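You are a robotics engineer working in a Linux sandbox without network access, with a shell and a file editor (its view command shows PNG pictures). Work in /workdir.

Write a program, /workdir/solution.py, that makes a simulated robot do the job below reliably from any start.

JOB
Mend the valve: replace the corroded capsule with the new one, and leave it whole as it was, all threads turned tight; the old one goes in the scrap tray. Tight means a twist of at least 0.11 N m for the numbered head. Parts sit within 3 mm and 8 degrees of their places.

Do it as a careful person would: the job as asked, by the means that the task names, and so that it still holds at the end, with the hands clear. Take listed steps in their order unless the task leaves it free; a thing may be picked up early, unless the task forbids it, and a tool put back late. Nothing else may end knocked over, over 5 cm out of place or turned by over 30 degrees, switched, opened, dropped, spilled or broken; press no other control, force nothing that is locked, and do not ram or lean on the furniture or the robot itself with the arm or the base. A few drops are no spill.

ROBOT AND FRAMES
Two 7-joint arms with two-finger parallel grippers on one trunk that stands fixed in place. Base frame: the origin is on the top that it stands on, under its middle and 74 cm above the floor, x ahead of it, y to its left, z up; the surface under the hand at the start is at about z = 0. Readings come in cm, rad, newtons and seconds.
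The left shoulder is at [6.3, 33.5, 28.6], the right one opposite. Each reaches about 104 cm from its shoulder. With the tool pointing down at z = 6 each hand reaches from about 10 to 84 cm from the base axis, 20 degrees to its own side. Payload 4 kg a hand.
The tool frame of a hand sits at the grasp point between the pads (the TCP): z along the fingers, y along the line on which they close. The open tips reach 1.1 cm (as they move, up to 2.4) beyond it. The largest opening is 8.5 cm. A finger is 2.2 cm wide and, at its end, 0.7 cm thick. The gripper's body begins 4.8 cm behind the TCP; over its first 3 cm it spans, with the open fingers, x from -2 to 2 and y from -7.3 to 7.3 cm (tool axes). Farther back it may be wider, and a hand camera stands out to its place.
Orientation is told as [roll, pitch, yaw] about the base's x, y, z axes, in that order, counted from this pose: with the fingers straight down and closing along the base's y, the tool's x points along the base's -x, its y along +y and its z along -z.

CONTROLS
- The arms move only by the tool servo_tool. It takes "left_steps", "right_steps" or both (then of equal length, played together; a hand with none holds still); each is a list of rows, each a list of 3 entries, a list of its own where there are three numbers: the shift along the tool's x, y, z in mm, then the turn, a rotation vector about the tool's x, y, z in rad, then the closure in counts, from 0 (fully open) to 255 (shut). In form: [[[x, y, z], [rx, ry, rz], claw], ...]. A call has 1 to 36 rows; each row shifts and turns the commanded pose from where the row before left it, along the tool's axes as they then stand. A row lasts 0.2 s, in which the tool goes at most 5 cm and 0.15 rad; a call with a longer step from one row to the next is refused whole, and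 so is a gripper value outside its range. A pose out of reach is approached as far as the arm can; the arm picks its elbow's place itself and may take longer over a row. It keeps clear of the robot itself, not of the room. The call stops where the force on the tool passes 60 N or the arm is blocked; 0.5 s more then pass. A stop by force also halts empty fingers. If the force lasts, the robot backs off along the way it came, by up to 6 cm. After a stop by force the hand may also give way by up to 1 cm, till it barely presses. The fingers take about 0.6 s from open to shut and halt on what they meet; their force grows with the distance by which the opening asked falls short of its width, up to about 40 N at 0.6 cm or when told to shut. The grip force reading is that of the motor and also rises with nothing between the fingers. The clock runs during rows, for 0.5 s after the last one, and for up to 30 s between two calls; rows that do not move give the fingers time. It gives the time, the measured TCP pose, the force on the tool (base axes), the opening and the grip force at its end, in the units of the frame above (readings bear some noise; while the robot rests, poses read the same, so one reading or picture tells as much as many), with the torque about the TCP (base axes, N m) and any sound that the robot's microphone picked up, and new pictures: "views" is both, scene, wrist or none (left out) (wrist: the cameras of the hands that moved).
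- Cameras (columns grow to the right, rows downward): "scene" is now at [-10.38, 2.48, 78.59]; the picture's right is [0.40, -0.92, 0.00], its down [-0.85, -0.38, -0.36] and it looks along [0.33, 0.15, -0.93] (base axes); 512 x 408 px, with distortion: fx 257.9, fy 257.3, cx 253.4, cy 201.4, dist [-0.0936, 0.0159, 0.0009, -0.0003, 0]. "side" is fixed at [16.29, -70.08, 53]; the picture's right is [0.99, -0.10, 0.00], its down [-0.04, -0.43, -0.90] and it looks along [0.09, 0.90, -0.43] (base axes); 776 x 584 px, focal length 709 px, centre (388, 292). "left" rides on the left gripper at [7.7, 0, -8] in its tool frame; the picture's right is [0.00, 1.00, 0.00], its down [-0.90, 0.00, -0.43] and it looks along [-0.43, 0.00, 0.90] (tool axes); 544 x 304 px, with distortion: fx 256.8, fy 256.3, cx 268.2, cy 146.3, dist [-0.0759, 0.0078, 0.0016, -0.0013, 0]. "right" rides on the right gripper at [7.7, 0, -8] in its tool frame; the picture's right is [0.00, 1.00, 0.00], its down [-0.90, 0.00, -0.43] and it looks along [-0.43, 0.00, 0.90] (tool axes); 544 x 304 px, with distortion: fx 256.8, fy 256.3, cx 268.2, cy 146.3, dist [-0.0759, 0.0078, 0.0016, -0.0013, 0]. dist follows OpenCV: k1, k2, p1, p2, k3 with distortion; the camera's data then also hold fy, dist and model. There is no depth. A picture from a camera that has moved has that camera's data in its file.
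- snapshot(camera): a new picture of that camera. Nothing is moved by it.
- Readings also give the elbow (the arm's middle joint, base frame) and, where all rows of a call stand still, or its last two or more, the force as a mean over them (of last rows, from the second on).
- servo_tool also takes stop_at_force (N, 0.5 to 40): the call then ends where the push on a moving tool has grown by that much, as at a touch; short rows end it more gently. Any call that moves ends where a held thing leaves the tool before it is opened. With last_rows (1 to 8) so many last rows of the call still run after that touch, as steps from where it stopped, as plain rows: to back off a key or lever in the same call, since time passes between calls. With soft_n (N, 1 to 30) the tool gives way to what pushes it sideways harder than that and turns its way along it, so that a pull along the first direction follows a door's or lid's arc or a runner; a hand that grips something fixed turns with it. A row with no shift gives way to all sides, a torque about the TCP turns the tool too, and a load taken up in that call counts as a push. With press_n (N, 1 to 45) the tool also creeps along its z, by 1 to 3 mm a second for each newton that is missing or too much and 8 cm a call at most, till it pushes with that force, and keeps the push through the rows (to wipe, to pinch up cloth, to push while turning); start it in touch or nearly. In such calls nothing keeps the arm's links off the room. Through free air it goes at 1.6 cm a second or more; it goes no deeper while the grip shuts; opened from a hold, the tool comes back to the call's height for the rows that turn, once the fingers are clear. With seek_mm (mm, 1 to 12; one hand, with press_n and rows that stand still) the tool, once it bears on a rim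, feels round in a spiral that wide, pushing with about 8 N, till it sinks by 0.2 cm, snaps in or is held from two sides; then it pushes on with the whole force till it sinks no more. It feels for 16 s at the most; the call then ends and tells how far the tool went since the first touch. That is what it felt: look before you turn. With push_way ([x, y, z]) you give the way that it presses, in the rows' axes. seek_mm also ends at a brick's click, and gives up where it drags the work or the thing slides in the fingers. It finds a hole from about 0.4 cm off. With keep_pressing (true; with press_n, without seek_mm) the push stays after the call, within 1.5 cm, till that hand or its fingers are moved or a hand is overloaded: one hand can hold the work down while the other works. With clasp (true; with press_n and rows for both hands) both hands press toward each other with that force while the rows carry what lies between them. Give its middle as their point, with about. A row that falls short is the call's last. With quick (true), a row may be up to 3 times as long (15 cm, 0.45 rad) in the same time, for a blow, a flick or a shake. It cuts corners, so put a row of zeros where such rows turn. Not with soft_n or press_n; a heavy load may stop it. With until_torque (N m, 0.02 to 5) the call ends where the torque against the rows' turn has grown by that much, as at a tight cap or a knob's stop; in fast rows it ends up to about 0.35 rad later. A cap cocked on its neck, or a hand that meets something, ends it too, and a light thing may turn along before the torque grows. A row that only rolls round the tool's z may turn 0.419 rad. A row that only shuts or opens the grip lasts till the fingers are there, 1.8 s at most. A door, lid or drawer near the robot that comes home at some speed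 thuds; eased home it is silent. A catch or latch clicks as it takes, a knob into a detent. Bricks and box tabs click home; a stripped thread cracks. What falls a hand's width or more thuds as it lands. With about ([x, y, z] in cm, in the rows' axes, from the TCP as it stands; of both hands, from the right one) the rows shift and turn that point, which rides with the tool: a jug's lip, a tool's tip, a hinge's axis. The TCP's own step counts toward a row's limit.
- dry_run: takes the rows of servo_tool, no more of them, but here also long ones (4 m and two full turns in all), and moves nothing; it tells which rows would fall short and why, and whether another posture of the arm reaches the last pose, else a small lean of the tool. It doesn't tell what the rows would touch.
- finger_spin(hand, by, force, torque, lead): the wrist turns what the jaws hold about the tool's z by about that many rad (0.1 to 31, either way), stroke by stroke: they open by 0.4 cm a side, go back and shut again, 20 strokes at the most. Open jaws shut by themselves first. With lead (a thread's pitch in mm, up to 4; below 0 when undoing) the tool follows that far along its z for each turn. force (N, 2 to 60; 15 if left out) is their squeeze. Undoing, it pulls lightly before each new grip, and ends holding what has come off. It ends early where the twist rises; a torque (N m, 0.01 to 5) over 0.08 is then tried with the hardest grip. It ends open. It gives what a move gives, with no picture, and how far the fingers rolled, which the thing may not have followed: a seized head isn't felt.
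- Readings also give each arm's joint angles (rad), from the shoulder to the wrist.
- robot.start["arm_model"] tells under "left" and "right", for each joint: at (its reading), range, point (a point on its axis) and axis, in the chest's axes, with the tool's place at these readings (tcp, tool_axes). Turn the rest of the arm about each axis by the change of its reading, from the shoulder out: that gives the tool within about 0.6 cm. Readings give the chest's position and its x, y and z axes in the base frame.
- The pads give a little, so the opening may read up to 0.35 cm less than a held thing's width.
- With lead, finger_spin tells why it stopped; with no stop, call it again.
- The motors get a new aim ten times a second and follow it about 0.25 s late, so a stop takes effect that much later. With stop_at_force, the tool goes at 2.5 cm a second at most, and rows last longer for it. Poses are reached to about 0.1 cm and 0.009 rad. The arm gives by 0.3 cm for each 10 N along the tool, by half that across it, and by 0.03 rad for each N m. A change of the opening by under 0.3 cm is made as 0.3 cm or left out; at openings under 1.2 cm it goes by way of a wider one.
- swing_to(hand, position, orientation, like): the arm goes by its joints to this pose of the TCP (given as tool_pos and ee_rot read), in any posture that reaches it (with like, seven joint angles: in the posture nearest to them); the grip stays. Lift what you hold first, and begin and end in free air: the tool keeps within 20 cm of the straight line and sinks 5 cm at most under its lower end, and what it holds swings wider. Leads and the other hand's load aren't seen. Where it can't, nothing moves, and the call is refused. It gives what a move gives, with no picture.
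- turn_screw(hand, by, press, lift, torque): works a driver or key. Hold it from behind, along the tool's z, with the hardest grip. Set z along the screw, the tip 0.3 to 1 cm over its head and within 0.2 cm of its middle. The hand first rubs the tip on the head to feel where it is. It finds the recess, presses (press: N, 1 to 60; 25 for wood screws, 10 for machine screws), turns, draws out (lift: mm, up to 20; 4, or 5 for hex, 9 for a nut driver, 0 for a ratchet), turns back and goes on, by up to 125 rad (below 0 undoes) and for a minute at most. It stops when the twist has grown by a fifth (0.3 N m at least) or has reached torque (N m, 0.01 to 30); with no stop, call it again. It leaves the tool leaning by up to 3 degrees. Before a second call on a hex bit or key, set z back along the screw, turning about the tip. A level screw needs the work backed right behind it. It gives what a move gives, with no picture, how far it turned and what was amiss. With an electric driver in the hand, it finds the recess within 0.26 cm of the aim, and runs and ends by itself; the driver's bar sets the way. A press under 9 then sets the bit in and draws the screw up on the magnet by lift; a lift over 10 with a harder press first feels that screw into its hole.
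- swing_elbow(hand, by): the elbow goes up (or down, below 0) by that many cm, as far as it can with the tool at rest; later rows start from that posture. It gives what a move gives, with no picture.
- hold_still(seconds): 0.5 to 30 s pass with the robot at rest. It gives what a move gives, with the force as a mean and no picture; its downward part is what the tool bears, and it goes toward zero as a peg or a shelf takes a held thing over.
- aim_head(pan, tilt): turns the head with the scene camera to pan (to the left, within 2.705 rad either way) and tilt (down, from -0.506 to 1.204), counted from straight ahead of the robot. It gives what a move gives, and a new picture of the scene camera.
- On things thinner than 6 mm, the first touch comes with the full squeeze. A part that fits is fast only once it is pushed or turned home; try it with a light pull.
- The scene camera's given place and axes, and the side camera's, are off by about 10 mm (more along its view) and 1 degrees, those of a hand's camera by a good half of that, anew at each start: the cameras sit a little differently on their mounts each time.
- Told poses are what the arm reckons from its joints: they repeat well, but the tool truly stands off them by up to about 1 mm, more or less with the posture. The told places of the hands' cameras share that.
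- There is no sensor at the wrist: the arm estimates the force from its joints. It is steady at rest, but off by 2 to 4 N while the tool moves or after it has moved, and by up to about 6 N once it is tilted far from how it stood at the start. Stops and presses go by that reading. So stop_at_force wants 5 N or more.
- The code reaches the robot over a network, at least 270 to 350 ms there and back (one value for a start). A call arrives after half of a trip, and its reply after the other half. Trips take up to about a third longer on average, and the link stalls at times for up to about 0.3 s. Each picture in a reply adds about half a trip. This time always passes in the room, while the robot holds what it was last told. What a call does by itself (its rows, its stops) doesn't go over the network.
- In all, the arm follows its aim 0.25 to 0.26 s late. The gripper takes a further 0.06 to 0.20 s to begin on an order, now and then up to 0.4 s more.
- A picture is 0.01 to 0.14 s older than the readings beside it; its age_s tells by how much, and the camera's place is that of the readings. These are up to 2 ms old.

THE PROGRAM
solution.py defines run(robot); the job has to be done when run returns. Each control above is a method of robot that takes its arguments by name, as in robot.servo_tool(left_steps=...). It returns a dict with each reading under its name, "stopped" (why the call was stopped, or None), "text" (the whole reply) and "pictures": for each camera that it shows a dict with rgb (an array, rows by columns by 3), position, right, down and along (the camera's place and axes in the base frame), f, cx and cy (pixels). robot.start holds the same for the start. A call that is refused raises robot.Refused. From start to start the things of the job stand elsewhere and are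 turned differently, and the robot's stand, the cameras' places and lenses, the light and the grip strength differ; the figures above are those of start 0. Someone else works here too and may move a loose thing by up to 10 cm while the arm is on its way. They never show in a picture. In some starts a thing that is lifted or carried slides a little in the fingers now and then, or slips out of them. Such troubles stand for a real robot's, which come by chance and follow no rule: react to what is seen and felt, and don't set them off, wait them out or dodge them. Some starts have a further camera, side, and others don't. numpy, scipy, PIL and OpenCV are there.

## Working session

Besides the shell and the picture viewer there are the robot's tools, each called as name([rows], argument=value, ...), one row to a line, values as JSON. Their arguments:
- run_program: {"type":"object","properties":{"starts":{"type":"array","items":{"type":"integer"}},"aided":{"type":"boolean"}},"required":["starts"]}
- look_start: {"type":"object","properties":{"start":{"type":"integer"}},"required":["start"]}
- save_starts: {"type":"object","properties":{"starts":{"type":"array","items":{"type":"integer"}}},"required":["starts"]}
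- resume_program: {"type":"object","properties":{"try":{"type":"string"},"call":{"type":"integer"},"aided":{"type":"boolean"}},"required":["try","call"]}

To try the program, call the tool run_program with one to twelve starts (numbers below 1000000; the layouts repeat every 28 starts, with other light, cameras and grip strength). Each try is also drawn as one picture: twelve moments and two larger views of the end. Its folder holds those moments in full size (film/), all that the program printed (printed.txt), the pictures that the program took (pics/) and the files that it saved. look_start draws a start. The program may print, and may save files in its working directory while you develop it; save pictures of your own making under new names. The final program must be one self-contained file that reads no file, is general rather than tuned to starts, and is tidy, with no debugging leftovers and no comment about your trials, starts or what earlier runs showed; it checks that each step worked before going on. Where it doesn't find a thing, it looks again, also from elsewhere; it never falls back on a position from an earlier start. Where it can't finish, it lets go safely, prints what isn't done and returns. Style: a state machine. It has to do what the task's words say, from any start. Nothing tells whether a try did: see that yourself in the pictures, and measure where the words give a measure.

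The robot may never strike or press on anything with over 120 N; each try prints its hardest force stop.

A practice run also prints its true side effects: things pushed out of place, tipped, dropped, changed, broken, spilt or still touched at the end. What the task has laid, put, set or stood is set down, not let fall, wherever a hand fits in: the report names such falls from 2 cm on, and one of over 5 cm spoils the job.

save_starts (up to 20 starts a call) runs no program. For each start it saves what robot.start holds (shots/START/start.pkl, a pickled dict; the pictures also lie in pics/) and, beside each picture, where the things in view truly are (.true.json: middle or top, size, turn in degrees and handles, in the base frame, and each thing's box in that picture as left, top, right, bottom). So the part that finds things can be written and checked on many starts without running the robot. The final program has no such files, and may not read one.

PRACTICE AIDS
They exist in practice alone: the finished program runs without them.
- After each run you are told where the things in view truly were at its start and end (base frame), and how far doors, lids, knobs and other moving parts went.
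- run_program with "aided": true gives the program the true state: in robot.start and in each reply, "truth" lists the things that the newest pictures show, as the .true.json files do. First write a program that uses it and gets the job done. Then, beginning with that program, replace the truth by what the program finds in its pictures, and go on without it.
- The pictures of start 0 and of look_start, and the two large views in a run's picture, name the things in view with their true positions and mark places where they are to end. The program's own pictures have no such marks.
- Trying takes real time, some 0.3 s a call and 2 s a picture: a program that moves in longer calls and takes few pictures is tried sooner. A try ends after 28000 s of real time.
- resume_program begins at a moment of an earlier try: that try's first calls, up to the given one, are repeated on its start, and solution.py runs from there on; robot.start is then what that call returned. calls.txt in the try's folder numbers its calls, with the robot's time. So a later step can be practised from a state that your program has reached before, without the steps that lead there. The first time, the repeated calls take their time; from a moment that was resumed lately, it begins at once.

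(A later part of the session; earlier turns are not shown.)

View /workdir/v/a.png

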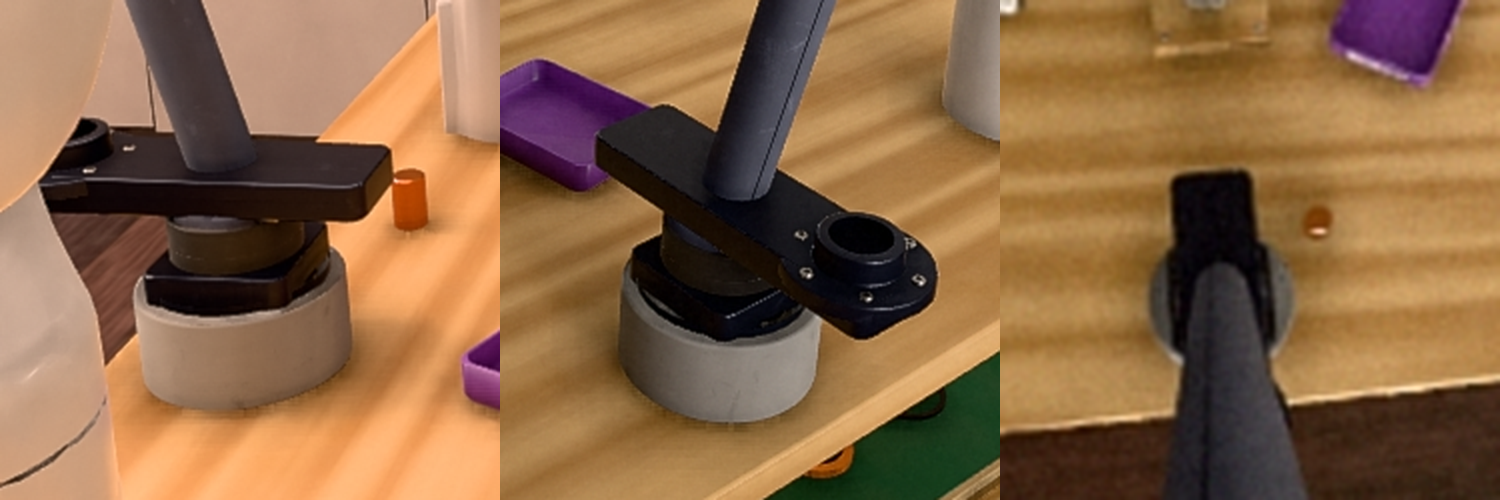

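```bash
cd /workdir; cat > dev/lib1.py <<'EOF'
import numpy as np, json, pickle
from scipy.spatial.transform import Rotation as Rot
R0 = np.diag([-1., 1., -1.])
def rot(roll=0, pitch=0, yaw=0):
    return Rot.from_euler('xyz', [roll, pitch, yaw]).as_matrix() @ R0
def cl(w): return int(np.clip(round(255*(1-w/8.5)),0,255))
def reach(w):
    s = .651-(8.5-w)/11.43
    return 1.1+5.715*(np.sqrt(1-s*s)-.759)
TR = {}
class H:
    def __init__(s, robot, name):
        s.r = robot; s.n = name; s.o = robot.start
        s.claw = 0 if s.o[name+'_gripper_width'] > 8.3 else cl(s.o[name+'_gripper_width']-(.3 if s.o[name+'_gripper_force']>5 else 0))
        s.sync(); s.verbose = True
    def sync(s): s.cp, s.cR = s.p, s.R
    @property
    def p(s): return np.array(s.o[s.n+'_tool_pos'], float)
    @property
    def R(s): return rot(*s.o[s.n+'_ee_rot'])
    @property
    def w(s): return s.o[s.n+'_gripper_width']
    @property
    def F(s): return np.array(s.o[s.n+'_contact_force'], float)
    @property
    def M(s): return np.array(s.o[s.n+'_moment'], float)
    def rows(s, p, R, step=4., ang=.13, p0=None, Ra=None):
        if p0 is None: p0, Ra = s.cp, s.cR
        rv = Rot.from_matrix(Ra.T @ R).as_rotvec()
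        d = np.array(p, float) - p0
        n = max(1, int(np.ceil(max(np.linalg.norm(d)/step, np.linalg.norm(rv)/ang))))
        out = []
        for i in range(n):
            Ri = Ra @ Rot.from_rotvec(rv*i/n).as_matrix()
            out.append([list(map(float, Ri.T @ d/n*10)), list(map(float, rv/n)), int(s.claw)])
        return out
    def do(s, rows, **k):
        views = k.pop('views', None)
        while rows:
            kk = dict(k)
            if views and (len(rows) <= 36): kk['views'] = views
            s.o = s.r.servo_tool(**{s.n+'_steps': rows[:36]}, **kk); rows = rows[36:]
            if s.o['stopped']: break
        s.log(); truth(s.o)
        return s.o
    def log(s, tag=''):
        o = s.o; n = s.n
        extra = [l for l in o['text'].split('\n') if not l.startswith(('left_', 'right_', 'chest', 'head pan', 'clock', 'right joints', 'left joints')) and l != o['stopped']]
        if s.verbose or extra or o['stopped']:
            print(tag, o['clock'], o[n+'_tool_pos'], o[n+'_ee_rot'], 'F', o[n+'_contact_force'], 'Mz', o[n+'_moment'][2], 'w', s.w, 'g', o[n+'_gripper_force'], (o['stopped'] or '').replace('the force on the tool changed by as much as was asked','TOUCH').split(';')[0][:110], extra or '')
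    def go(s, p, R=None, step=4., ang=.13, **k):
        R = s.cR if R is None else R
        p = np.array(p, float); p0 = s.cp
        o = s.do(s.rows(p, R, step, ang), **k)
        if o['stopped']:
            d = p-p0
            if np.linalg.norm(d) > 1e-6 and 'as much as was asked' in o['stopped']:
                s.cp = p0 + d*np.dot(s.p-p0, d)/np.dot(d, d); s.cR = R
            else: s.sync()
        elif 'press_n' in k or 'soft_n' in k: s.sync()
        else:
            s.cp, s.cR = p, R
            if np.linalg.norm(s.F) < 4:
                s.cp = s.cp + .25*(s.p-s.cp)
        return o
    def grip(s, claw, **k):
        s.claw = claw
        return s.do([[[0,0,0],[0,0,0],int(claw)]], **k)
    def snap(s, cam=None):
        o = s.r.snapshot(camera=cam or s.n)
        truth(o)
        return o
    def can(s, poses):
        rows = []; p0, Ra = s.cp, s.cR
        for p, R in poses:
            rows += s.rows(p, R, 1000, 100, p0, Ra); p0, Ra = np.array(p, float), R
        return 'every row' in s.r.dry_run(**{s.n+'_steps': rows})['text']
SEEN = {}
def truth(o):
    for t in o.get('truth', []) or []:
        if 'lead' in t['name']: TR[t['name']+str(t['centre'])] = t
        else: TR[t['name']] = t
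        if not any(k in t['name'] for k in ('lead', 'shirt', 'leaflet')) and t['name'] != 'scrap':
            key = (t.get('centre', t.get('top')), t.get('yaw'), t.get('tilt'))
            if SEEN.get(t['name']) != key:
                SEEN[t['name']] = key
                print('      T', t['name'], *key)
def C(n): return np.array(TR[n].get('centre', TR[n].get('top')), float)
EOF
cat > dev/a1.py <<'EOF'
DIM = {'tamper guard': (5.6, 6.0, 3.2), 'numbered head': (4.7, 4.2, 2.9), 'pressure cup': (2.8, 1.7, 1.4), 'corroded capsule': (2., 3.2, 1.35), 'capsule': (2., 3.2, 1.35)}
SH = {'left': np.array([6.3, 33.5]), 'right': np.array([6.3, -33.5])}
class Fail(Exception): pass
def run(robot):
    try: job(robot)
    except Fail as e: print('FAIL', e)
def job(robot):
    truth(robot.start)
    v = C('numbered head')[:2]; vy = np.radians(TR['numbered head']['yaw']+90)
    side = max(SH, key=lambda n: min(np.linalg.norm(SH[n]-q) for q in (v, C('capsule')[:2], C('scrap')[:2])))
    print('ARM', side)
    h = H(robot, side); o = H(robot, 'left' if side == 'right' else 'right')
    sg = 1 if side == 'right' else -1
    o.go([o.p[0], o.p[1], 42]); o.go([42, 48*sg, 42])
    h.o = o.o
    Y0 = 0.
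    R = rot(0,0,Y0)
    Rv = Rot.from_euler('z', vy).as_matrix()[:2,:2]
    taken = []
    def spot():
        best = None
        for dx in range(-14, 13):
            for dy in range(-35, 8):
                q = v + Rv @ [dx, dy]
                m = min([np.linalg.norm(q-v)-10, np.linalg.norm(q-C('capsule')[:2])-9, np.linalg.norm(q-C('scrap')[:2])-11, np.linalg.norm(q)-15, np.linalg.norm(q-SH[side])-27, np.linalg.norm(q-SH[o.n])-15]+[np.linalg.norm(q-t)-10 for t in taken])
                sc = min(m, 0)*10 - np.linalg.norm(q-v)*.1
                if best is None or sc > best[0]: best = sc, q
        taken.append(best[1]); print('spot', best)
        return best[1]
    def pick(name, R, lift=True):
        d, hh, depth = DIM[name]
        h.grip(cl(d+1.6))
        for _ in range(4):
            c = C(name)
            h.go([c[0], c[1], 22], R, views='wrist')
            c = C(name)
            z = c[2]+hh/2-depth+reach(d)
            h.go([c[0], c[1], z+depth+2], R, views='wrist')
            if np.linalg.norm(C(name)-c) < .3: break
            print('MOVED', name, c, C(name)); h.go([c[0], c[1], 22], R)
        if TR[name]['tilt'] > 10: raise Fail('tilted '+name)
        h.go([c[0], c[1], z], R, step=1)
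        h.grip(cl(d-.4), views='wrist')
        if np.linalg.norm(C(name)-c) > .4: print('MOVED LATE', name, c, C(name))
        if abs(h.w-d) > .3: raise Fail('missed '+name)
        return h.R.T@(C(name)-h.p)
    def move(name, p, R, off, **k):
        r = h.go(p, R, views='wrist', **k)
        now = h.R.T@(C(name)-h.p)
        if np.linalg.norm(now-off) > .17 or TR[name]['tilt'] > 1: print('SLIP', name, np.round(off,2), np.round(now,2), TR[name]['tilt'])
        if abs(h.w-DIM[name][0]) > .3 or np.linalg.norm(now-off) > 2:
            h.o = robot.hold_still(seconds=2); h.snap(); h.snap('scene'); h.snap('side')
            raise Fail('lost '+name)
        return now
    def place(name, xy, zfoot, R, off):
        d, hh, depth = DIM[name]
        off = move(name, [h.p[0], h.p[1], 22], h.cR, off, step=2)
        off = move(name, [xy[0], xy[1], 22], R, off)
        pre = {'tamper guard': 6.2, 'numbered head': 3.2, 'pressure cup': 1.8, 'capsule': 2.2}.get(name, 1) if zfoot > 5 else 1
        off = move(name, np.array([xy[0], xy[1], zfoot+hh/2+pre])-R@off, R, off)
        h.go(np.array([xy[0], xy[1], zfoot+hh/2-.6])-R@off, R, step=.25, stop_at_force=6, views='wrist')
    def free(name):
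        h.grip(cl(DIM[name][0]+1.4)); h.go([h.p[0], h.p[1], 22], views='wrist')
    h.verbose = False
    h.go([h.p[0], h.p[1], 35])
    for name in ('tamper guard', 'numbered head', 'pressure cup', 'corroded capsule'):
        off = pick(name, R)
        if name == 'tamper guard':
            h.grip(255); h.go(h.cp+[0,0,2.5], step=.2, views='wrist'); off = h.R.T@(C(name)-h.p)
        if name == 'numbered head':
            for i in range(3):
                h.o = robot.finger_spin(hand=side, by=-22, force=20, lead=-3); h.log()
                if h.o['stopped']: break
            h.sync(); h.claw = cl(4.3); h.snap(); off = h.R.T@(C(name)-h.p)
        if name == 'corroded capsule': place(name, C('scrap'), .4, R, off)
        else: place(name, spot(), 0, R, off)
        free(name)
    for name, zf in (('capsule', 8.8), ('pressure cup', 10.7), ('numbered head', 9.7), ('tamper guard', 7.8)):
        c = C(name); h.grip(cl(DIM[name][0]+1.6))
        for yaw in (0, -30, 30, -60, 60, -90, 90, -120, 120):
            Rp = rot(0,0,np.radians(yaw))
            if h.can([([c[0], c[1], 22], Rp), ([c[0], c[1], 3], Rp)]): break
        else: raise Fail('cannot reach '+name)
        print('yaw', yaw)
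        off = pick(name, Rp)
        place(name, v, zf, R, off)
        if name == 'numbered head':
            for i in range(3):
                h.o = robot.finger_spin(hand=side, by=22, force=20, lead=3, torque=.4); h.log()
                if h.o['stopped']: break
            h.sync()
        if name == 'tamper guard':
            h.grip(255); h.log('pre')
            for i in range(8):
                h.go(h.cp-[0,0,.25], step=.1); h.log('push')
                if h.F[2] > 42: break
            h.go(h.p); h.snap()
        free(name)
    print('DONE')
EOF
cat dev/lib1.py dev/a1.py > solution.py
```

```text
(no output)
```

run_program(starts=[1,2], aided=true)

```text
start 1: the program ran to its end; ended at 154 s after 35 calls; force stops 0; side effects: none; picture: runs/014_start1/film.png
truly, at the start (base frame, cm): capsule middle [36.3, -7.0, 1.6], turned -63.0 degrees; numbered head middle [23.0, -6.0, 10.9], turned -90.0 degrees; tamper guard middle [23.0, -6.0, 10.8], turned -90.0 degrees; scrap top [26.3, -20.0, 0.4], turned -62.0 degrees; folded teal t-shirt middle [60.8, -55.0, 3.1], turned 1.0 degrees; folded blue t-shirt middle [60.5, -55.9, 1.0], turned -1.0 degrees; leaflet middle [54.0, -12.3, 13.3], turned -80.0 degrees; white lead plug middle [24.8, 10.6, 0.7], turned -180.0 degrees
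truly, at the end (base frame, cm): capsule middle [36.3, -7.0, 1.6], turned -63.0 degrees; pressure cup middle [23.0, -6.0, 11.6], turned -90.0 degrees; numbered head middle [18.4, -1.8, 3.0], turned 63.0 degrees; tamper guard middle [15.1, -12.1, 3.0], turned -90.0 degrees; scrap top [26.3, -20.0, 0.4], turned -62.0 degrees; white lead plug middle [24.8, 10.6, 0.7], turned -180.0 degrees; scrap tray middle [26.3, -20.0, 1.1], turned -62.0 degrees; yellow lead plug middle [20.0, 14.7, 0.7], turned 180.0 degrees; white lead middle [24.6, 22.0, 0.3]; leaflet middle [54.0, -12.3, 13.3], turned -80.0 degrees; black lead plug middle [29.6, 26.4, 0.7], turned 180.0 degrees; white lead plug middle [24.8, 33.5, 0.7], turned 0.0 degrees; folded teal t-shirt middle [60.8, -55.0, 3.1], turned 1.0 degrees
p.float64(-1.0), array([ 15., -12.]))
      T tamper guard [23.1, -6.0, 20.2] -90.0 0
      T tamper guard [14.9, -12.0, 20.2] -90.0 0
      T tamper guard [15.0, -12.1, 3.9] -90.0 0
 26.0 [15.07, -12.09, 4.78] [-0.001, -0.002, 0.0] F [-0.2, 1.7, 2.6] Mz 0.04 w 5.6 g 35.0 stopped in row 7 (left hand): TOUCH 
      T tamper guard [15.1, -12.1, 3.0] -90.0 0
 100.4 [23.07, -6.05, 13.02] [-0.007, -0.011, -0.881] F [-1.3, 2.0, 0.6] Mz -0.03 w 6.96 g 0.0  ['fingers rolled: -14.835', 'strokes: 5']
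 135.5 [23.02, -5.98, 13.91] [0.003, -0.012, -0.878] F [-1.6, -0.2, 0.2] Mz 0.11 w 4.68 g 36.6 it has come off its thread and is still held ['fingers rolled: -6.283', 'strokes: 3', 'stopped: it has come off its thread and is still held']
      T numbered head [23.0, -6.0, 12.5] 40.0 1
spot (np.float64(-1.0), array([15.,  0.]))
      T pressure cup [23.0, -6.0, 11.6] -90.0 0
      T numbered head [23.0, -6.0, 20.6] 40.0 1
 139.8 [19.09, -3.15, 22.03] [0.004, -0.009, -0.457] F [-0.7, 1.3, 0.6] Mz -0.03 w 4.68 g 19.8  ["left hand out of reach, approached as far as the arm can: row 4 (row 4: the arm would meet the robot's body; short by 0.9 cm and 0.07 rad)"]
      T numbered head [19.1, -3.1, 20.6] 64.0 1
      T numbered head [18.4, -1.9, 3.1] 63.0 27
SLIP numbered head [0.03 0.04 1.43] [0.27 0.01 1.44] 27
 143.3 [18.59, -1.97, 4.48] [0.002, -0.007, -0.45] F [-1.3, 0.5, 0.7] Mz 0.23 w 4.68 g 19.2 stopped in row 3 (left hand): TOUCH 
      T numbered head [18.3, -1.8, 3.0] 63.0 30
      T numbered head [18.4, -1.8, 3.0] 63.0 30
 147.0 [20.09, -3.87, 19.81] [0.002, -0.007, -0.45] F [-0.9, 1.5, 1.6] Mz -0.03 w 6.12 g 0.0  ["left hand out of reach, approached as far as the arm can: row 5 (row 5: the arm would meet the robot's body; short by 1.0 cm and 0.0 rad)"]
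 149.5 [20.09, -3.87, 19.8] [0.002, -0.007, -0.45] F [-0.9, 1.4, 1.7] Mz -0.02 w 4.4 g 0.0  ["left hand out of reach, approached as far as the arm can: row 1 (row 1: the arm would meet the robot's body; short by 2.7 cm and 0.0 rad)"]
 150.8 [20.09, -3.87, 19.8] [0.002, -0.007, -0.45] F [-0.9, 1.4, 1.7] Mz -0.02 w 4.4 g 0.1  ["left hand out of reach, approached as far as the arm can: row 1 (row 1: the arm would meet the robot's body; short by 2.3 cm and 0.0 rad)"]
 152.0 [20.08, -3.87, 19.8] [0.002, -0.007, -0.45] F [-1.0, 1.4, 1.6] Mz -0.02 w 4.4 g 0.2  ["left hand out of reach, approached as far as the arm can: row 1 (row 1: the arm would meet the robot's body; short by 0.9 cm and 0.0 rad)"]
FAIL missed pressure cup

start 2: the program ran to its end; ended at 155 s after 35 calls; force stops 0; side effects: none; picture: runs/014_start2/film.png
truly, at the start (base frame, cm): capsule middle [32.1, -21.7, 1.6], turned -125.0 degrees; numbered head middle [23.0, -11.0, 10.9], turned -90.0 degrees; tamper guard middle [23.0, -11.0, 10.8], turned -90.0 degrees; scrap top [11.1, -13.2, 0.4], turned 45.0 degrees; leaflet middle [61.4, -5.7, 13.3], turned -90.0 degrees; white lead plug middle [24.8, 5.6, 0.7], turned -180.0 degrees
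truly, at the end (base frame, cm): capsule middle [32.1, -21.7, 1.6], turned -125.0 degrees; pressure cup middle [23.0, -11.0, 11.6], turned -90.0 degrees; numbered head middle [31.1, -4.9, 2.1], turned 90.0 degrees; tamper guard middle [23.0, -21.0, 3.0], turned -90.0 degrees; white lead plug middle [24.8, 5.6, 0.7], turned -180.0 degrees; yellow lead plug middle [20.0, 9.7, 0.7], turned -180.0 degrees; scrap tray middle [11.1, -13.2, 1.1], turned 45.0 degrees; white lead middle [24.6, 17.0, 0.3]; black lead plug middle [29.6, 21.4, 0.7], turned -180.0 degrees; leaflet middle [61.4, -5.7, 13.3], turned -90.0 degrees; white lead plug middle [24.8, 28.5, 0.7], turned 0.0 degrees; folded teal t-shirt middle [60.8, -60.0, 3.1], turned 1.0 degrees
.6] -125.0 0
      T numbered head [23.0, -11.0, 10.9] -90.0 0
      T tamper guard [23.0, -11.0, 10.8] -90.0 0
ARM left
 0.9 [39.35, -48.79, 42.0] [0.0, -0.004, 0.0] F [0.4, -0.7, 0.1] Mz 0.05 w 8.51 g 0.0  
 2.1 [42.02, -47.98, 41.95] [0.0, 0.0, 0.0] F [-1.1, -0.1, -0.2] Mz 0.16 w 8.51 g 0.0  
      T scrap tray [11.1, -13.2, 1.1] 45.0 0
 17.3 [23.04, -11.03, 15.03] [0.002, 0.002, 0.0] F [-2.0, 0.3, -1.0] Mz -0.03 w 5.6 g 37.3  ['heard: pop']
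      T tamper guard [23.0, -11.0, 13.3] -90.0 0
spot (np.float64(-1.0), array([ 23., -21.]))
      T tamper guard [23.0, -11.0, 20.3] -90.0 0
      T tamper guard [23.0, -21.1, 20.2] -90.0 0
      T tamper guard [23.0, -21.1, 3.9] -90.0 0
 25.4 [23.01, -21.0, 4.73] [0.002, 0.002, 0.0] F [-2.0, -1.5, 0.7] Mz -0.05 w 5.6 g 37.7 stopped in row 7 (left hand): TOUCH 
      T tamper guard [23.0, -21.0, 3.0] -90.0 0
 99.4 [22.97, -11.01, 13.08] [-0.007, -0.002, -1.049] F [-1.8, 1.5, -0.4] Mz 0.02 w 6.97 g 0.1  ['fingers rolled: -14.661', 'strokes: 5']
 134.7 [22.92, -11.0, 13.91] [0.004, -0.002, -1.054] F [-2.0, 1.2, -0.9] Mz -0.03 w 4.68 g 38.4 it has come off its thread and is still held ['fingers rolled: -6.283', 'strokes: 3', 'stopped: it has come off its thread and is still held']
      T numbered head [23.0, -11.0, 12.3] 29.0 1
spot (np.float64(-1.0), array([31., -5.]))
      T pressure cup [23.0, -11.0, 11.6] -90.0 0
      T numbered head [23.0, -11.0, 20.5] 29.0 1
      T numbered head [31.0, -5.0, 20.5] 90.0 1
      T numbered head [31.0, -4.9, 3.1] 90.0 1
 144.6 [31.07, -5.04, 3.72] [0.002, 0.0, 0.002] F [-1.8, 1.4, 1.8] Mz 0.01 w 4.65 g 19.5 stopped in row 7 (left hand): TOUCH 
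      T numbered head [31.1, -5.0, 2.1] 90.0 1
      T numbered head [31.1, -4.9, 2.1] 90.0 0
 150.5 [30.12, -5.65, 21.98] [0.003, -0.002, 0.002] F [0.7, 0.2, -2.0] Mz -0.09 w 4.48 g 0.0  ['left hand out of reach, approached as far as the arm can: row 1 (row 1: joint 6, 7 at its end (1 is at the shoulder); short by 2.2 cm and 0.0 rad)']
 151.9 [28.64, -6.53, 17.65] [-0.008, -0.005, -0.007] F [-0.2, -0.3, 0.0] Mz 0.02 w 4.48 g 0.2  ['left hand out of reach, approached as far as the arm can: row 2 (row 2: joint 6, 7 at its end (1 is at the shoulder); short by 1.0 cm and 0.0 rad)']
 153.4 [28.29, -6.73, 16.69] [-0.008, -0.003, -0.014] F [-1.3, 1.1, 1.4] Mz -0.01 w 4.48 g 0.0  ["left hand out of reach, approached as far as the arm can: row 2 (row 2: the arm would meet the robot's body; short by 0.5 cm and 0.0 rad)"]
FAIL missed pressure cup
```

View /workdir/runs/014_start1/film.png

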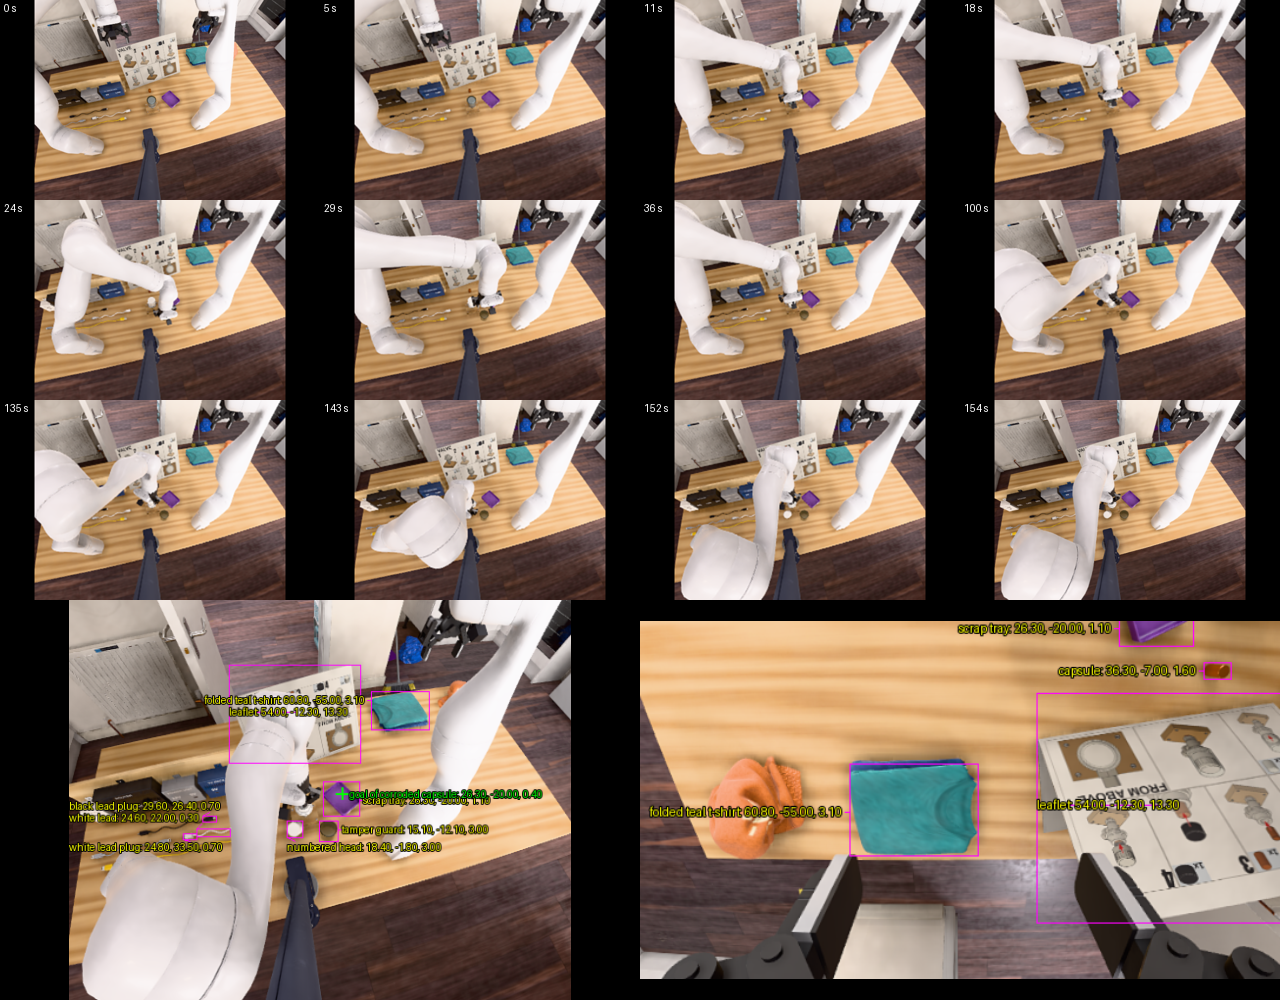

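```bash
cd /workdir; python3 - <<'EOF'
s=open('dev/lib1.py').read()
s=s.replace("""    def sync(s): s.cp, s.cR = s.p, s.R
""","""    def sync(s): s.cp, s.cR = s.p, s.R
    @property
    def q7(s): return s.o[s.n+'_joint angles'][6]
    def az(s, p): return np.arctan2(p[1]-(33.5 if s.n=='left' else -33.5), p[0]-6.3)
    def RQ(s, p, q): return rot(0,0,s.az(p)+np.pi+q)
    def goq(s, p, q, **k):
        p = np.array(p, float)
        yaw0 = np.arctan2(-s.cR[1,0], -s.cR[0,0])
        q0 = (yaw0-s.az(s.cp)-np.pi-s.q7+np.pi) % (2*np.pi)-np.pi+s.q7
        if abs(q-q0) > 2.2:
            m = (s.cp+p)/2
            s.go(m, s.RQ(m, (q+q0)/2))
        return s.go(p, s.RQ(p, q), **k)
""")
s=s.replace("'Mz', o[n+'_moment'][2],","'Mz', o[n+'_moment'][2], 'q3,7', o[n+'_joint angles'][2], o[n+'_joint angles'][6],")
open('dev/lib1.py','w').write(s)
EOF
cat > dev/a1.py <<'EOF'
DIM = {'tamper guard': (5.6, 6.0, 3.2), 'numbered head': (4.7, 4.2, 2.9), 'pressure cup': (2.8, 1.7, 1.4), 'corroded capsule': (2., 3.2, 1.35), 'capsule': (2., 3.2, 1.35)}
SH = {'left': np.array([6.3, 33.5]), 'right': np.array([6.3, -33.5])}
class Fail(Exception): pass
def run(robot):
    try: job(robot)
    except Fail as e: print('FAIL', e)
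def job(robot):
    truth(robot.start)
    v = C('numbered head')[:2]; vy = np.radians(TR['numbered head']['yaw']+90)
    side = max(SH, key=lambda n: min(np.linalg.norm(SH[n]-q) for q in (v, C('capsule')[:2], C('scrap')[:2])))
    print('ARM', side)
    h = H(robot, side); o = H(robot, 'left' if side == 'right' else 'right')
    o.verbose = h.verbose = False
    sg = 1 if side == 'right' else -1
    o.go([o.p[0], o.p[1], 42]); o.go([42, 48*sg, 42])
    h.o = o.o
    Q0 = .8*sg
    Rv = Rot.from_euler('z', vy).as_matrix()[:2,:2]
    taken = []
    def spot():
        best = None
        for dx in range(-14, 13):
            for dy in range(-40, 5):
                q = v + Rv @ [dx, dy]
                m = min([np.linalg.norm(q-v)-12, np.linalg.norm(q-C('capsule')[:2])-9, np.linalg.norm(q-C('scrap')[:2])-11, np.linalg.norm(q)-18, np.linalg.norm(q-SH[side])-28, np.linalg.norm(q-SH[o.n])-15]+[np.linalg.norm(q-t)-9 for t in taken])
                sc = min(m, 0)*10 - np.linalg.norm(q-v)*.1
                if best is None or sc > best[0]: best = sc, q
        taken.append(best[1]); print('spot', best)
        return best[1]
    def choose(c, z):
        if np.linalg.norm(c[:2]-v) < 1: return Q0
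        def score(q):
            R = h.RQ(c, q); sc = []
            obs = [(v, 3), (np.zeros(2), 5), (np.array([6.,0]), 3)] + [(v+Rv@[14+max(0,(14-y)*.6), y], 0) for y in range(-20, 40, 2)]
            for pt, r in ((R[:2,0]*7.7, 2.5), (R[:2,1]*4, 2), (-R[:2,1]*4, 2)):
                sc += [np.linalg.norm(c[:2]+pt-a)-b-r for a, b in obs]
            return -min(min(sc), 3)+.1*abs(q-Q0)
        for q in sorted(np.arange(-2.2, 2.21, .2), key=score):
            if h.can([(h.cp, h.RQ(h.cp, q/2)), ([c[0], c[1], 22], h.RQ(c, q)), ([c[0], c[1], z], h.RQ(c, q))]):
                print('q', round(q,1), round(score(q),1)); return q
        raise Fail('cannot reach')
    def pick(name):
        d, hh, depth = DIM[name]
        h.grip(cl(d+1.6))
        for _ in range(4):
            c = C(name)
            q = choose(c, 3)
            h.goq([c[0], c[1], 22], q, views='wrist')
            if np.linalg.norm(C(name)-c) > .3: print('MOVED EARLY', name, c, C(name)); continue
            z = c[2]+hh/2-depth+reach(d)
            h.go([c[0], c[1], z+depth+2], views='wrist')
            if np.linalg.norm(C(name)-c) < .3: break
            print('MOVED', name, c, C(name)); h.go([c[0], c[1], 22])
        if TR[name]['tilt'] > 10: raise Fail('tilted '+name)
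        h.go([c[0], c[1], z], step=1)
        h.grip(cl(d-.4), views='wrist')
        if np.linalg.norm(C(name)-c) > .4: print('MOVED LATE', name, c, C(name))
        if abs(h.w-d) > .3: raise Fail('missed '+name)
        return h.R.T@(C(name)-h.p)
    def move(name, p, q, off, **k):
        r = h.go(p, views='wrist', **k) if q is None else h.goq(p, q, views='wrist', **k)
        now = h.R.T@(C(name)-h.p)
        if np.linalg.norm(now-off) > .17 or TR[name]['tilt'] > 1: print('SLIP', name, h.o['clock'], np.round(off,2), np.round(now,2), TR[name]['tilt'])
        if abs(h.w-DIM[name][0]) > .3 or np.linalg.norm(now-off) > 2:
            h.o = robot.hold_still(seconds=2); h.log('lost'); h.snap(); h.snap('scene'); h.snap('side')
            raise Fail('lost '+name)
        return now
    def place(name, xy, zfoot, off):
        d, hh, depth = DIM[name]
        off = move(name, [h.p[0], h.p[1], 22], None, off, step=2)
        q = choose(np.array(xy), 3)
        off = move(name, [xy[0], xy[1], 22], q, off)
        if name == 'corroded capsule' and np.linalg.norm(C('scrap')-xy) > .3:
            print('MOVED tray', xy, C('scrap')); xy = C('scrap'); off = move(name, [xy[0], xy[1], 22], choose(xy, 3), off)
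        R = h.cR
        pre = {'tamper guard': 6.2, 'numbered head': 3.2, 'pressure cup': 1.8, 'capsule': 2.2}.get(name, 1) if zfoot > 5 else 1
        off = move(name, np.array([xy[0], xy[1], zfoot+hh/2+pre])-R@off, None, off)
        h.go(np.array([xy[0], xy[1], zfoot+hh/2-.6])-R@off, R, step=.25, stop_at_force=6, views='wrist')
    def free(name):
        h.grip(cl(DIM[name][0]+1.4)); h.go([h.p[0], h.p[1], 22], views='wrist')
    def roll(a, lead=0., **k):
        n = int(np.ceil(abs(a)/.14))
        h.do([[[0,0,lead*a/n/2/np.pi],[0,0,a/n],h.claw]]*n, **k)
        if h.o['stopped']: h.sync()
        else:
            h.cp = h.cp+h.cR[:,2]*lead*a/20/np.pi; h.cR = h.cR@Rot.from_rotvec([0,0,a]).as_matrix()
    h.go([h.p[0], h.p[1], 35])
    for name in ('tamper guard', 'numbered head', 'pressure cup', 'corroded capsule'):
        off = pick(name)
        if name == 'tamper guard':
            h.grip(255); h.go(h.cp+[0,0,2.5], step=.2, views='wrist'); off = h.R.T@(C(name)-h.p)
        if name == 'numbered head':
            for i in range(8):
                h.grip(cl(5.9)); roll(h.q7+1.6); h.grip(cl(4.3)); roll(-np.pi, 3)
                p = h.cp
                h.go(p+[0,0,.5], step=.1, stop_at_force=8)
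                h.verbose = True; h.log('pull'); h.verbose = False
                if not h.o['stopped']: break
                h.go(p)
            h.snap(); off = h.R.T@(C(name)-h.p)
        if name == 'corroded capsule': place(name, C('scrap'), .4, off)
        else: place(name, spot(), 0, off)
        free(name)
    for name, zf in (('capsule', 8.8), ('pressure cup', 10.7), ('numbered head', 9.7), ('tamper guard', 7.8)):
        off = pick(name)
        place(name, v, zf, off)
        if name == 'numbered head':
            for i in range(9):
                roll(min(np.pi, h.q7+1.6), 3, until_torque=.6)
                h.verbose = True; h.log('on'); h.verbose = False
                if h.o['stopped']: break
                h.grip(cl(5.9)); roll(h.q7-1.6); h.grip(cl(4.3))
        if name == 'tamper guard':
            h.grip(255); h.verbose = True
            for i in range(8):
                h.go(h.cp-[0,0,.25], step=.1)
                if h.F[2] > 42: break
            h.sync(); h.go(h.p); h.snap(); h.verbose = False
        free(name)
    print('DONE')
EOF
cat dev/lib1.py dev/a1.py > solution.py
```

```text
(no output)
```

run_program(starts=[1], aided=true)

```text
start 1: the program ran to its end; ended at 15 s after 9 calls; force stops 0; side effects: none; picture: runs/015_start1/film.png
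truly, at the start (base frame, cm): capsule middle [36.3, -7.0, 1.6], turned -63.0 degrees; numbered head middle [23.0, -6.0, 10.9], turned -90.0 degrees; tamper guard middle [23.0, -6.0, 10.8], turned -90.0 degrees; scrap top [26.3, -20.0, 0.4], turned -62.0 degrees; folded teal t-shirt middle [60.8, -55.0, 3.1], turned 1.0 degrees; folded blue t-shirt middle [60.5, -55.9, 1.0], turned -1.0 degrees; leaflet middle [54.0, -12.3, 13.3], turned -80.0 degrees; white lead plug middle [24.8, 10.6, 0.7], turned -180.0 degrees
truly, at the end (base frame, cm): capsule middle [36.3, -7.0, 1.6], turned -63.0 degrees; numbered head middle [23.0, -6.0, 10.9], turned -90.0 degrees; tamper guard middle [23.0, -6.0, 10.8], turned -90.0 degrees; scrap top [26.3, -20.0, 0.4], turned -62.0 degrees; leaflet middle [54.0, -12.3, 13.3], turned -80.0 degrees; white lead plug middle [24.8, 10.6, 0.7], turned -180.0 degrees; yellow lead plug middle [20.0, 14.7, 0.7], turned 180.0 degrees; white lead middle [24.6, 22.0, 0.3]; black lead plug middle [29.6, 26.4, 0.7], turned 180.0 degrees; scrap tray middle [26.3, -20.0, 1.1], turned -62.0 degrees; white lead plug middle [24.8, 33.5, 0.7], turned 0.0 degrees; folded teal t-shirt middle [60.8, -55.0, 3.1], turned 1.0 degrees
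      T capsule [36.3, -7.0, 1.6] -63.0 0
      T numbered head [23.0, -6.0, 10.9] -90.0 0
      T tamper guard [23.0, -6.0, 10.8] -90.0 0
ARM left
 8.9 [38.02, 1.35, 30.49] [0.005, -0.005, -1.695] F [-1.6, 0.8, 1.7] Mz 0.03 q3,7 -2.032 3.06 w 7.24 g 0.0  ['left hand out of reach, approached as far as the arm can: row 14 (row 14: joint 6, 7 at its end (1 is at the shoulder); short by 0.3 cm and 0.087 rad)']
      T scrap tray [26.3, -20.0, 1.1] -62.0 0
 9.9 [37.94, 1.23, 30.51] [0.005, -0.003, -1.695] F [-1.7, 1.0, 1.4] Mz 0.03 q3,7 -2.028 3.06 w 7.24 g 0.0  ['left hand out of reach, approached as far as the arm can: row 1 (row 1: joint 6, 7 at its end (1 is at the shoulder); short by 0.7 cm and 0.122 rad)']
 12.8 [40.85, 4.02, 24.13] [0.009, -0.005, -1.691] F [-0.5, 0.6, 0.9] Mz -0.18 q3,7 -2.068 3.058 w 7.24 g 0.0  ['left hand out of reach, approached as far as the arm can: row 1 (row 1: joint 6, 7 at its end (1 is at the shoulder); short by 1.0 cm and 0.0 rad)']
FAIL missed tamper guard
```

```bash
cd /workdir; grep -v "  T " $(ls -d runs/* | tail -1)/printed.txt | cut -c1-170
```

```text
ARM left
 8.9 [38.02, 1.35, 30.49] [0.005, -0.005, -1.695] F [-1.6, 0.8, 1.7] Mz 0.03 q3,7 -2.032 3.06 w 7.24 g 0.0  ['left hand out of reach, approached as far as the arm can: ro
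 9.9 [37.94, 1.23, 30.51] [0.005, -0.003, -1.695] F [-1.7, 1.0, 1.4] Mz 0.03 q3,7 -2.028 3.06 w 7.24 g 0.0  ['left hand out of reach, approached as far as the arm can: ro
 12.8 [40.85, 4.02, 24.13] [0.009, -0.005, -1.691] F [-0.5, 0.6, 0.9] Mz -0.18 q3,7 -2.068 3.058 w 7.24 g 0.0  ['left hand out of reach, approached as far as the arm can:
FAIL missed tamper guard
```

```bash
cd /workdir; python3 -c "
import pickle
for s in range(0,28,2):
    d=pickle.load(open(f'shots/{s}/start.pkl','rb'))
    print(s,[round(x,1) for x in d['left_joint angles']],d['left_elbow'][2],[round(x,1) for x in d['right_joint angles']],d['right_elbow'][2])
"; sed -i "s/return s.o\[s.n+'_joint angles'\]\[6\]/return s.o[s.n+'_joint angles'][6]*(1 if s.n=='right' else -1)/" dev/lib1.py; cat dev/lib1.py dev/a1.py > solution.py
```

```text
0 [0.6, 0.4, 1.1, 1.5, -0.4, 1.5, -2.6] 66.99 [0.3, 0.4, -0.4, 1.3, 0.1, 1.5, 2.5] 67.41
2 [0.6, 0.5, -0.2, 1.0, 0.1, 1.7, 2.4] 65.12 [0.1, 0.1, 0.7, 1.4, -0.1, 1.6, -2.6] 70.2
4 [1.8, -0.6, 1.3, 1.6, 0.5, 1.7, 2.6] 64.58 [0.9, 0.4, -0.0, 1.2, 0.0, 1.5, 2.3] 66.99
6 [-0.0, 0.2, -0.5, 1.6, 0.1, 1.4, 2.6] 69.5 [-0.5, 0.5, -1.1, 1.4, 0.5, 1.5, 2.5] 65.29
8 [0.2, 0.1, -0.3, 1.4, 0.0, 1.6, 2.6] 70.6 [-0.7, 0.6, -1.5, 1.5, 0.6, 1.6, 2.5] 64.09
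10 [-0.3, 0.3, -0.9, 1.5, 0.3, 1.4, 2.5] 68.61 [0.5, -0.0, -0.0, 1.5, 0.0, 1.6, 2.6] 70.72
12 [0.2, -0.0, 0.0, 1.6, 0.0, 1.6, 3.0] 70.69 [0.6, 0.5, -0.2, 1.1, 0.1, 1.6, 2.4] 66.2
14 [-0.2, 0.3, -0.9, 1.5, 0.3, 1.5, 2.5] 68.59 [-0.8, 0.4, -1.6, 1.5, 0.4, 1.6, 2.4] 66.9
16 [2.2, -0.7, 1.4, 1.6, 0.7, 1.6, 2.3] 60.49 [0.4, 0.4, -0.3, 1.1, 0.1, 1.6, 2.4] 66.99
18 [2.0, -0.5, 1.2, 1.7, 0.5, 1.6, 2.3] 65.19 [0.6, 0.5, -0.1, 1.0, 0.0, 1.7, 2.4] 65.21
20 [-1.0, 0.4, -1.4, 1.5, 0.4, 1.5, 2.7] 67.09 [0.4, 0.2, -0.4, 1.4, 0.1, 1.5, 2.4] 70.01
22 [0.5, -0.0, -0.0, 1.6, 0.0, 1.6, 2.7] 70.61 [0.2, 0.1, -0.5, 1.5, 0.1, 1.5, 2.5] 70.29
24 [0.3, 0.1, -0.4, 1.4, 0.0, 1.6, 2.5] 70.4 [0.3, 0.2, -0.4, 1.5, 0.1, 1.5, 2.4] 70.09
26 [0.5, 0.2, 0.8, 1.5, -0.2, 1.5, -2.8] 69.29 [0.7, 0.2, -0.0, 1.2, 0.0, 1.7, 2.4] 69.59
```

run_program(starts=[1], aided=true)

```text
start 1: the program ran to its end; ended at 163 s after 88 calls; force stops 0; side effects: rv dial is still touched; picture: runs/016_start1/film.png
truly, at the start (base frame, cm): capsule middle [36.3, -7.0, 1.6], turned -63.0 degrees; numbered head middle [23.0, -6.0, 10.9], turned -90.0 degrees; tamper guard middle [23.0, -6.0, 10.8], turned -90.0 degrees; scrap top [26.3, -20.0, 0.4], turned -62.0 degrees; folded teal t-shirt middle [60.8, -55.0, 3.1], turned 1.0 degrees; folded blue t-shirt middle [60.5, -55.9, 1.0], turned -1.0 degrees; leaflet middle [54.0, -12.3, 13.3], turned -80.0 degrees; white lead plug middle [24.8, 10.6, 0.7], turned -180.0 degrees
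truly, at the end (base frame, cm): capsule middle [36.3, -7.0, 1.6], turned -63.0 degrees; pressure cup middle [23.0, -6.0, 11.6], turned -90.0 degrees; numbered head middle [22.9, -6.0, 20.7], turned 88.0 degrees; tamper guard middle [14.0, -14.1, 3.0], turned -104.0 degrees; scrap top [26.3, -20.0, 0.4], turned -62.0 degrees; scrap tray middle [26.3, -20.0, 1.1], turned -62.0 degrees; white lead plug middle [24.8, 10.6, 0.7], turned -180.0 degrees; yellow lead plug middle [20.0, 14.7, 0.7], turned 180.0 degrees; leaflet middle [54.0, -12.3, 13.3], turned -80.0 degrees; white lead middle [24.6, 22.0, 0.3]; black lead plug middle [29.6, 26.4, 0.7], turned 180.0 degrees; folded teal t-shirt middle [60.8, -55.0, 3.1], turned 1.0 degrees
z -0.1 q3,7 0.459 -1.161 w 4.56 g 17.0 stopped in row 5 (left hand): TOUCH 
      T numbered head [23.0, -6.0, 11.1] 91.0 0
pull 51.5 [23.05, -6.0, 12.41] [0.0, 0.002, -2.843] F [0.1, 1.4, 0.7] Mz -0.1 q3,7 0.459 -1.161 w 4.56 g 17.0 stopped in row 5 (left hand): TOUCH 
      T numbered head [23.0, -6.0, 11.1] 90.0 0
      T numbered head [23.0, -6.0, 11.2] -90.0 0
 67.8 [23.04, -6.01, 12.59] [-0.002, 0.0, -2.461] F [-1.2, 1.5, -0.4] Mz 0.0 q3,7 0.545 -1.489 w 4.64 g 17.4 stopped in row 5 (left hand): TOUCH 
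pull 67.8 [23.04, -6.01, 12.59] [-0.002, 0.0, -2.461] F [-1.2, 1.5, -0.4] Mz 0.0 q3,7 0.545 -1.489 w 4.64 g 17.4 stopped in row 5 (left hand): TOUCH 
      T numbered head [23.0, -6.0, 11.4] 90.0 0
 84.4 [23.01, -6.03, 12.75] [-0.003, 0.0, -2.411] F [-0.9, 1.0, 0.4] Mz -0.08 q3,7 0.546 -1.545 w 4.6 g 17.1 stopped in row 5 (left hand): TOUCH 
pull 84.4 [23.01, -6.03, 12.75] [-0.003, 0.0, -2.411] F [-0.9, 1.0, 0.4] Mz -0.08 q3,7 0.546 -1.545 w 4.6 g 17.1 stopped in row 5 (left hand): TOUCH 
      T numbered head [23.0, -6.0, 11.5] -90.0 0
 101.1 [23.04, -6.03, 12.88] [-0.004, 0.0, -2.414] F [-1.2, 0.8, -0.2] Mz 0.03 q3,7 0.524 -1.555 w 4.6 g 17.2 stopped in row 5 (left hand): TOUCH 
pull 101.1 [23.04, -6.03, 12.88] [-0.004, 0.0, -2.414] F [-1.2, 0.8, -0.2] Mz 0.03 q3,7 0.524 -1.555 w 4.6 g 17.2 stopped in row 5 (left hand): TOUCH 
      T numbered head [23.0, -6.0, 11.7] 89.0 0
 117.6 [23.03, -6.01, 13.08] [-0.004, -0.002, -2.427] F [-1.3, 1.1, 0.1] Mz 0.1 q3,7 0.503 -1.555 w 4.6 g 16.7 stopped in row 5 (left hand): TOUCH 
pull 117.6 [23.03, -6.01, 13.08] [-0.004, -0.002, -2.427] F [-1.3, 1.1, 0.1] Mz 0.1 q3,7 0.503 -1.555 w 4.6 g 16.7 stopped in row 5 (left hand): TOUCH 
      T numbered head [23.0, -6.0, 11.8] -91.0 0
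 134.9 [23.02, -5.98, 13.16] [-0.002, 0.0, -2.447] F [-1.5, 1.7, 1.2] Mz -0.09 q3,7 0.49 -1.548 w 4.6 g 16.9 stopped in row 5 (left hand): TOUCH 
pull 134.9 [23.02, -5.98, 13.16] [-0.002, 0.0, -2.447] F [-1.5, 1.7, 1.2] Mz -0.09 q3,7 0.49 -1.548 w 4.6 g 16.9 stopped in row 5 (left hand): TOUCH 
      T numbered head [22.9, -6.0, 12.0] 88.0 2
      T numbered head [22.9, -6.0, 12.5] 88.0 2
pull 152.2 [22.95, -5.99, 13.82] [0.002, 0.0, -2.454] F [-0.3, 0.3, -0.2] Mz 0.03 q3,7 0.485 -1.555 w 4.6 g 17.2  
spot (np.float64(-2.4083189157584592), array([ 21., -30.]))
      T pressure cup [23.0, -6.0, 11.6] -90.0 0
      T numbered head [22.9, -6.0, 20.7] 88.0 2
SLIP numbered head 154.6 [-0.04 -0.03  1.32] [-0.03 -0.01  1.3 ] 2
FAIL cannot reach
```

```bash
cd /workdir; grep -v "  T " $(ls -d runs/* | tail -1)/printed.txt | cut -c1-150
```

```text
ARM left
 18.2 [22.99, -6.01, 15.08] [0.0, 0.0, 1.169] F [-0.7, 0.8, -0.1] Mz -0.01 q3,7 -0.131 0.742 w 5.56 g 35.7  ['heard: pop']
spot (np.float64(-1.2041594578792296), array([ 14., -14.]))
q -0.8 -3.0
 26.9 [13.99, -14.09, 4.89] [0.0, 0.0, 0.932] F [-2.0, 1.7, 2.3] Mz 0.1 q3,7 -0.176 0.651 w 5.56 g 35.1 stopped in row 7 (left hand): TOUCH 
 51.5 [23.05, -6.0, 12.41] [0.0, 0.002, -2.843] F [0.1, 1.4, 0.7] Mz -0.1 q3,7 0.459 -1.161 w 4.56 g 17.0 stopped in row 5 (left hand): TOUCH 
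pull 51.5 [23.05, -6.0, 12.41] [0.0, 0.002, -2.843] F [0.1, 1.4, 0.7] Mz -0.1 q3,7 0.459 -1.161 w 4.56 g 17.0 stopped in row 5 (left hand): TOUCH 
 67.8 [23.04, -6.01, 12.59] [-0.002, 0.0, -2.461] F [-1.2, 1.5, -0.4] Mz 0.0 q3,7 0.545 -1.489 w 4.64 g 17.4 stopped in row 5 (left hand): TOUCH 
pull 67.8 [23.04, -6.01, 12.59] [-0.002, 0.0, -2.461] F [-1.2, 1.5, -0.4] Mz 0.0 q3,7 0.545 -1.489 w 4.64 g 17.4 stopped in row 5 (left hand): TOUCH 
 84.4 [23.01, -6.03, 12.75] [-0.003, 0.0, -2.411] F [-0.9, 1.0, 0.4] Mz -0.08 q3,7 0.546 -1.545 w 4.6 g 17.1 stopped in row 5 (left hand): TOUCH 
pull 84.4 [23.01, -6.03, 12.75] [-0.003, 0.0, -2.411] F [-0.9, 1.0, 0.4] Mz -0.08 q3,7 0.546 -1.545 w 4.6 g 17.1 stopped in row 5 (left hand): TOUCH 
 101.1 [23.04, -6.03, 12.88] [-0.004, 0.0, -2.414] F [-1.2, 0.8, -0.2] Mz 0.03 q3,7 0.524 -1.555 w 4.6 g 17.2 stopped in row 5 (left hand): TOUCH 
pull 101.1 [23.04, -6.03, 12.88] [-0.004, 0.0, -2.414] F [-1.2, 0.8, -0.2] Mz 0.03 q3,7 0.524 -1.555 w 4.6 g 17.2 stopped in row 5 (left hand): TOUCH 
 117.6 [23.03, -6.01, 13.08] [-0.004, -0.002, -2.427] F [-1.3, 1.1, 0.1] Mz 0.1 q3,7 0.503 -1.555 w 4.6 g 16.7 stopped in row 5 (left hand): TOUCH 
pull 117.6 [23.03, -6.01, 13.08] [-0.004, -0.002, -2.427] F [-1.3, 1.1, 0.1] Mz 0.1 q3,7 0.503 -1.555 w 4.6 g 16.7 stopped in row 5 (left hand): TOUCH
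 134.9 [23.02, -5.98, 13.16] [-0.002, 0.0, -2.447] F [-1.5, 1.7, 1.2] Mz -0.09 q3,7 0.49 -1.548 w 4.6 g 16.9 stopped in row 5 (left hand): TOUCH 
pull 134.9 [23.02, -5.98, 13.16] [-0.002, 0.0, -2.447] F [-1.5, 1.7, 1.2] Mz -0.09 q3,7 0.49 -1.548 w 4.6 g 16.9 stopped in row 5 (left hand): TOUCH 
pull 152.2 [22.95, -5.99, 13.82] [0.002, 0.0, -2.454] F [-0.3, 0.3, -0.2] Mz 0.03 q3,7 0.485 -1.555 w 4.6 g 17.2  
spot (np.float64(-2.4083189157584592), array([ 21., -30.]))
SLIP numbered head 154.6 [-0.04 -0.03  1.32] [-0.03 -0.01  1.3 ] 2
FAIL cannot reach
```

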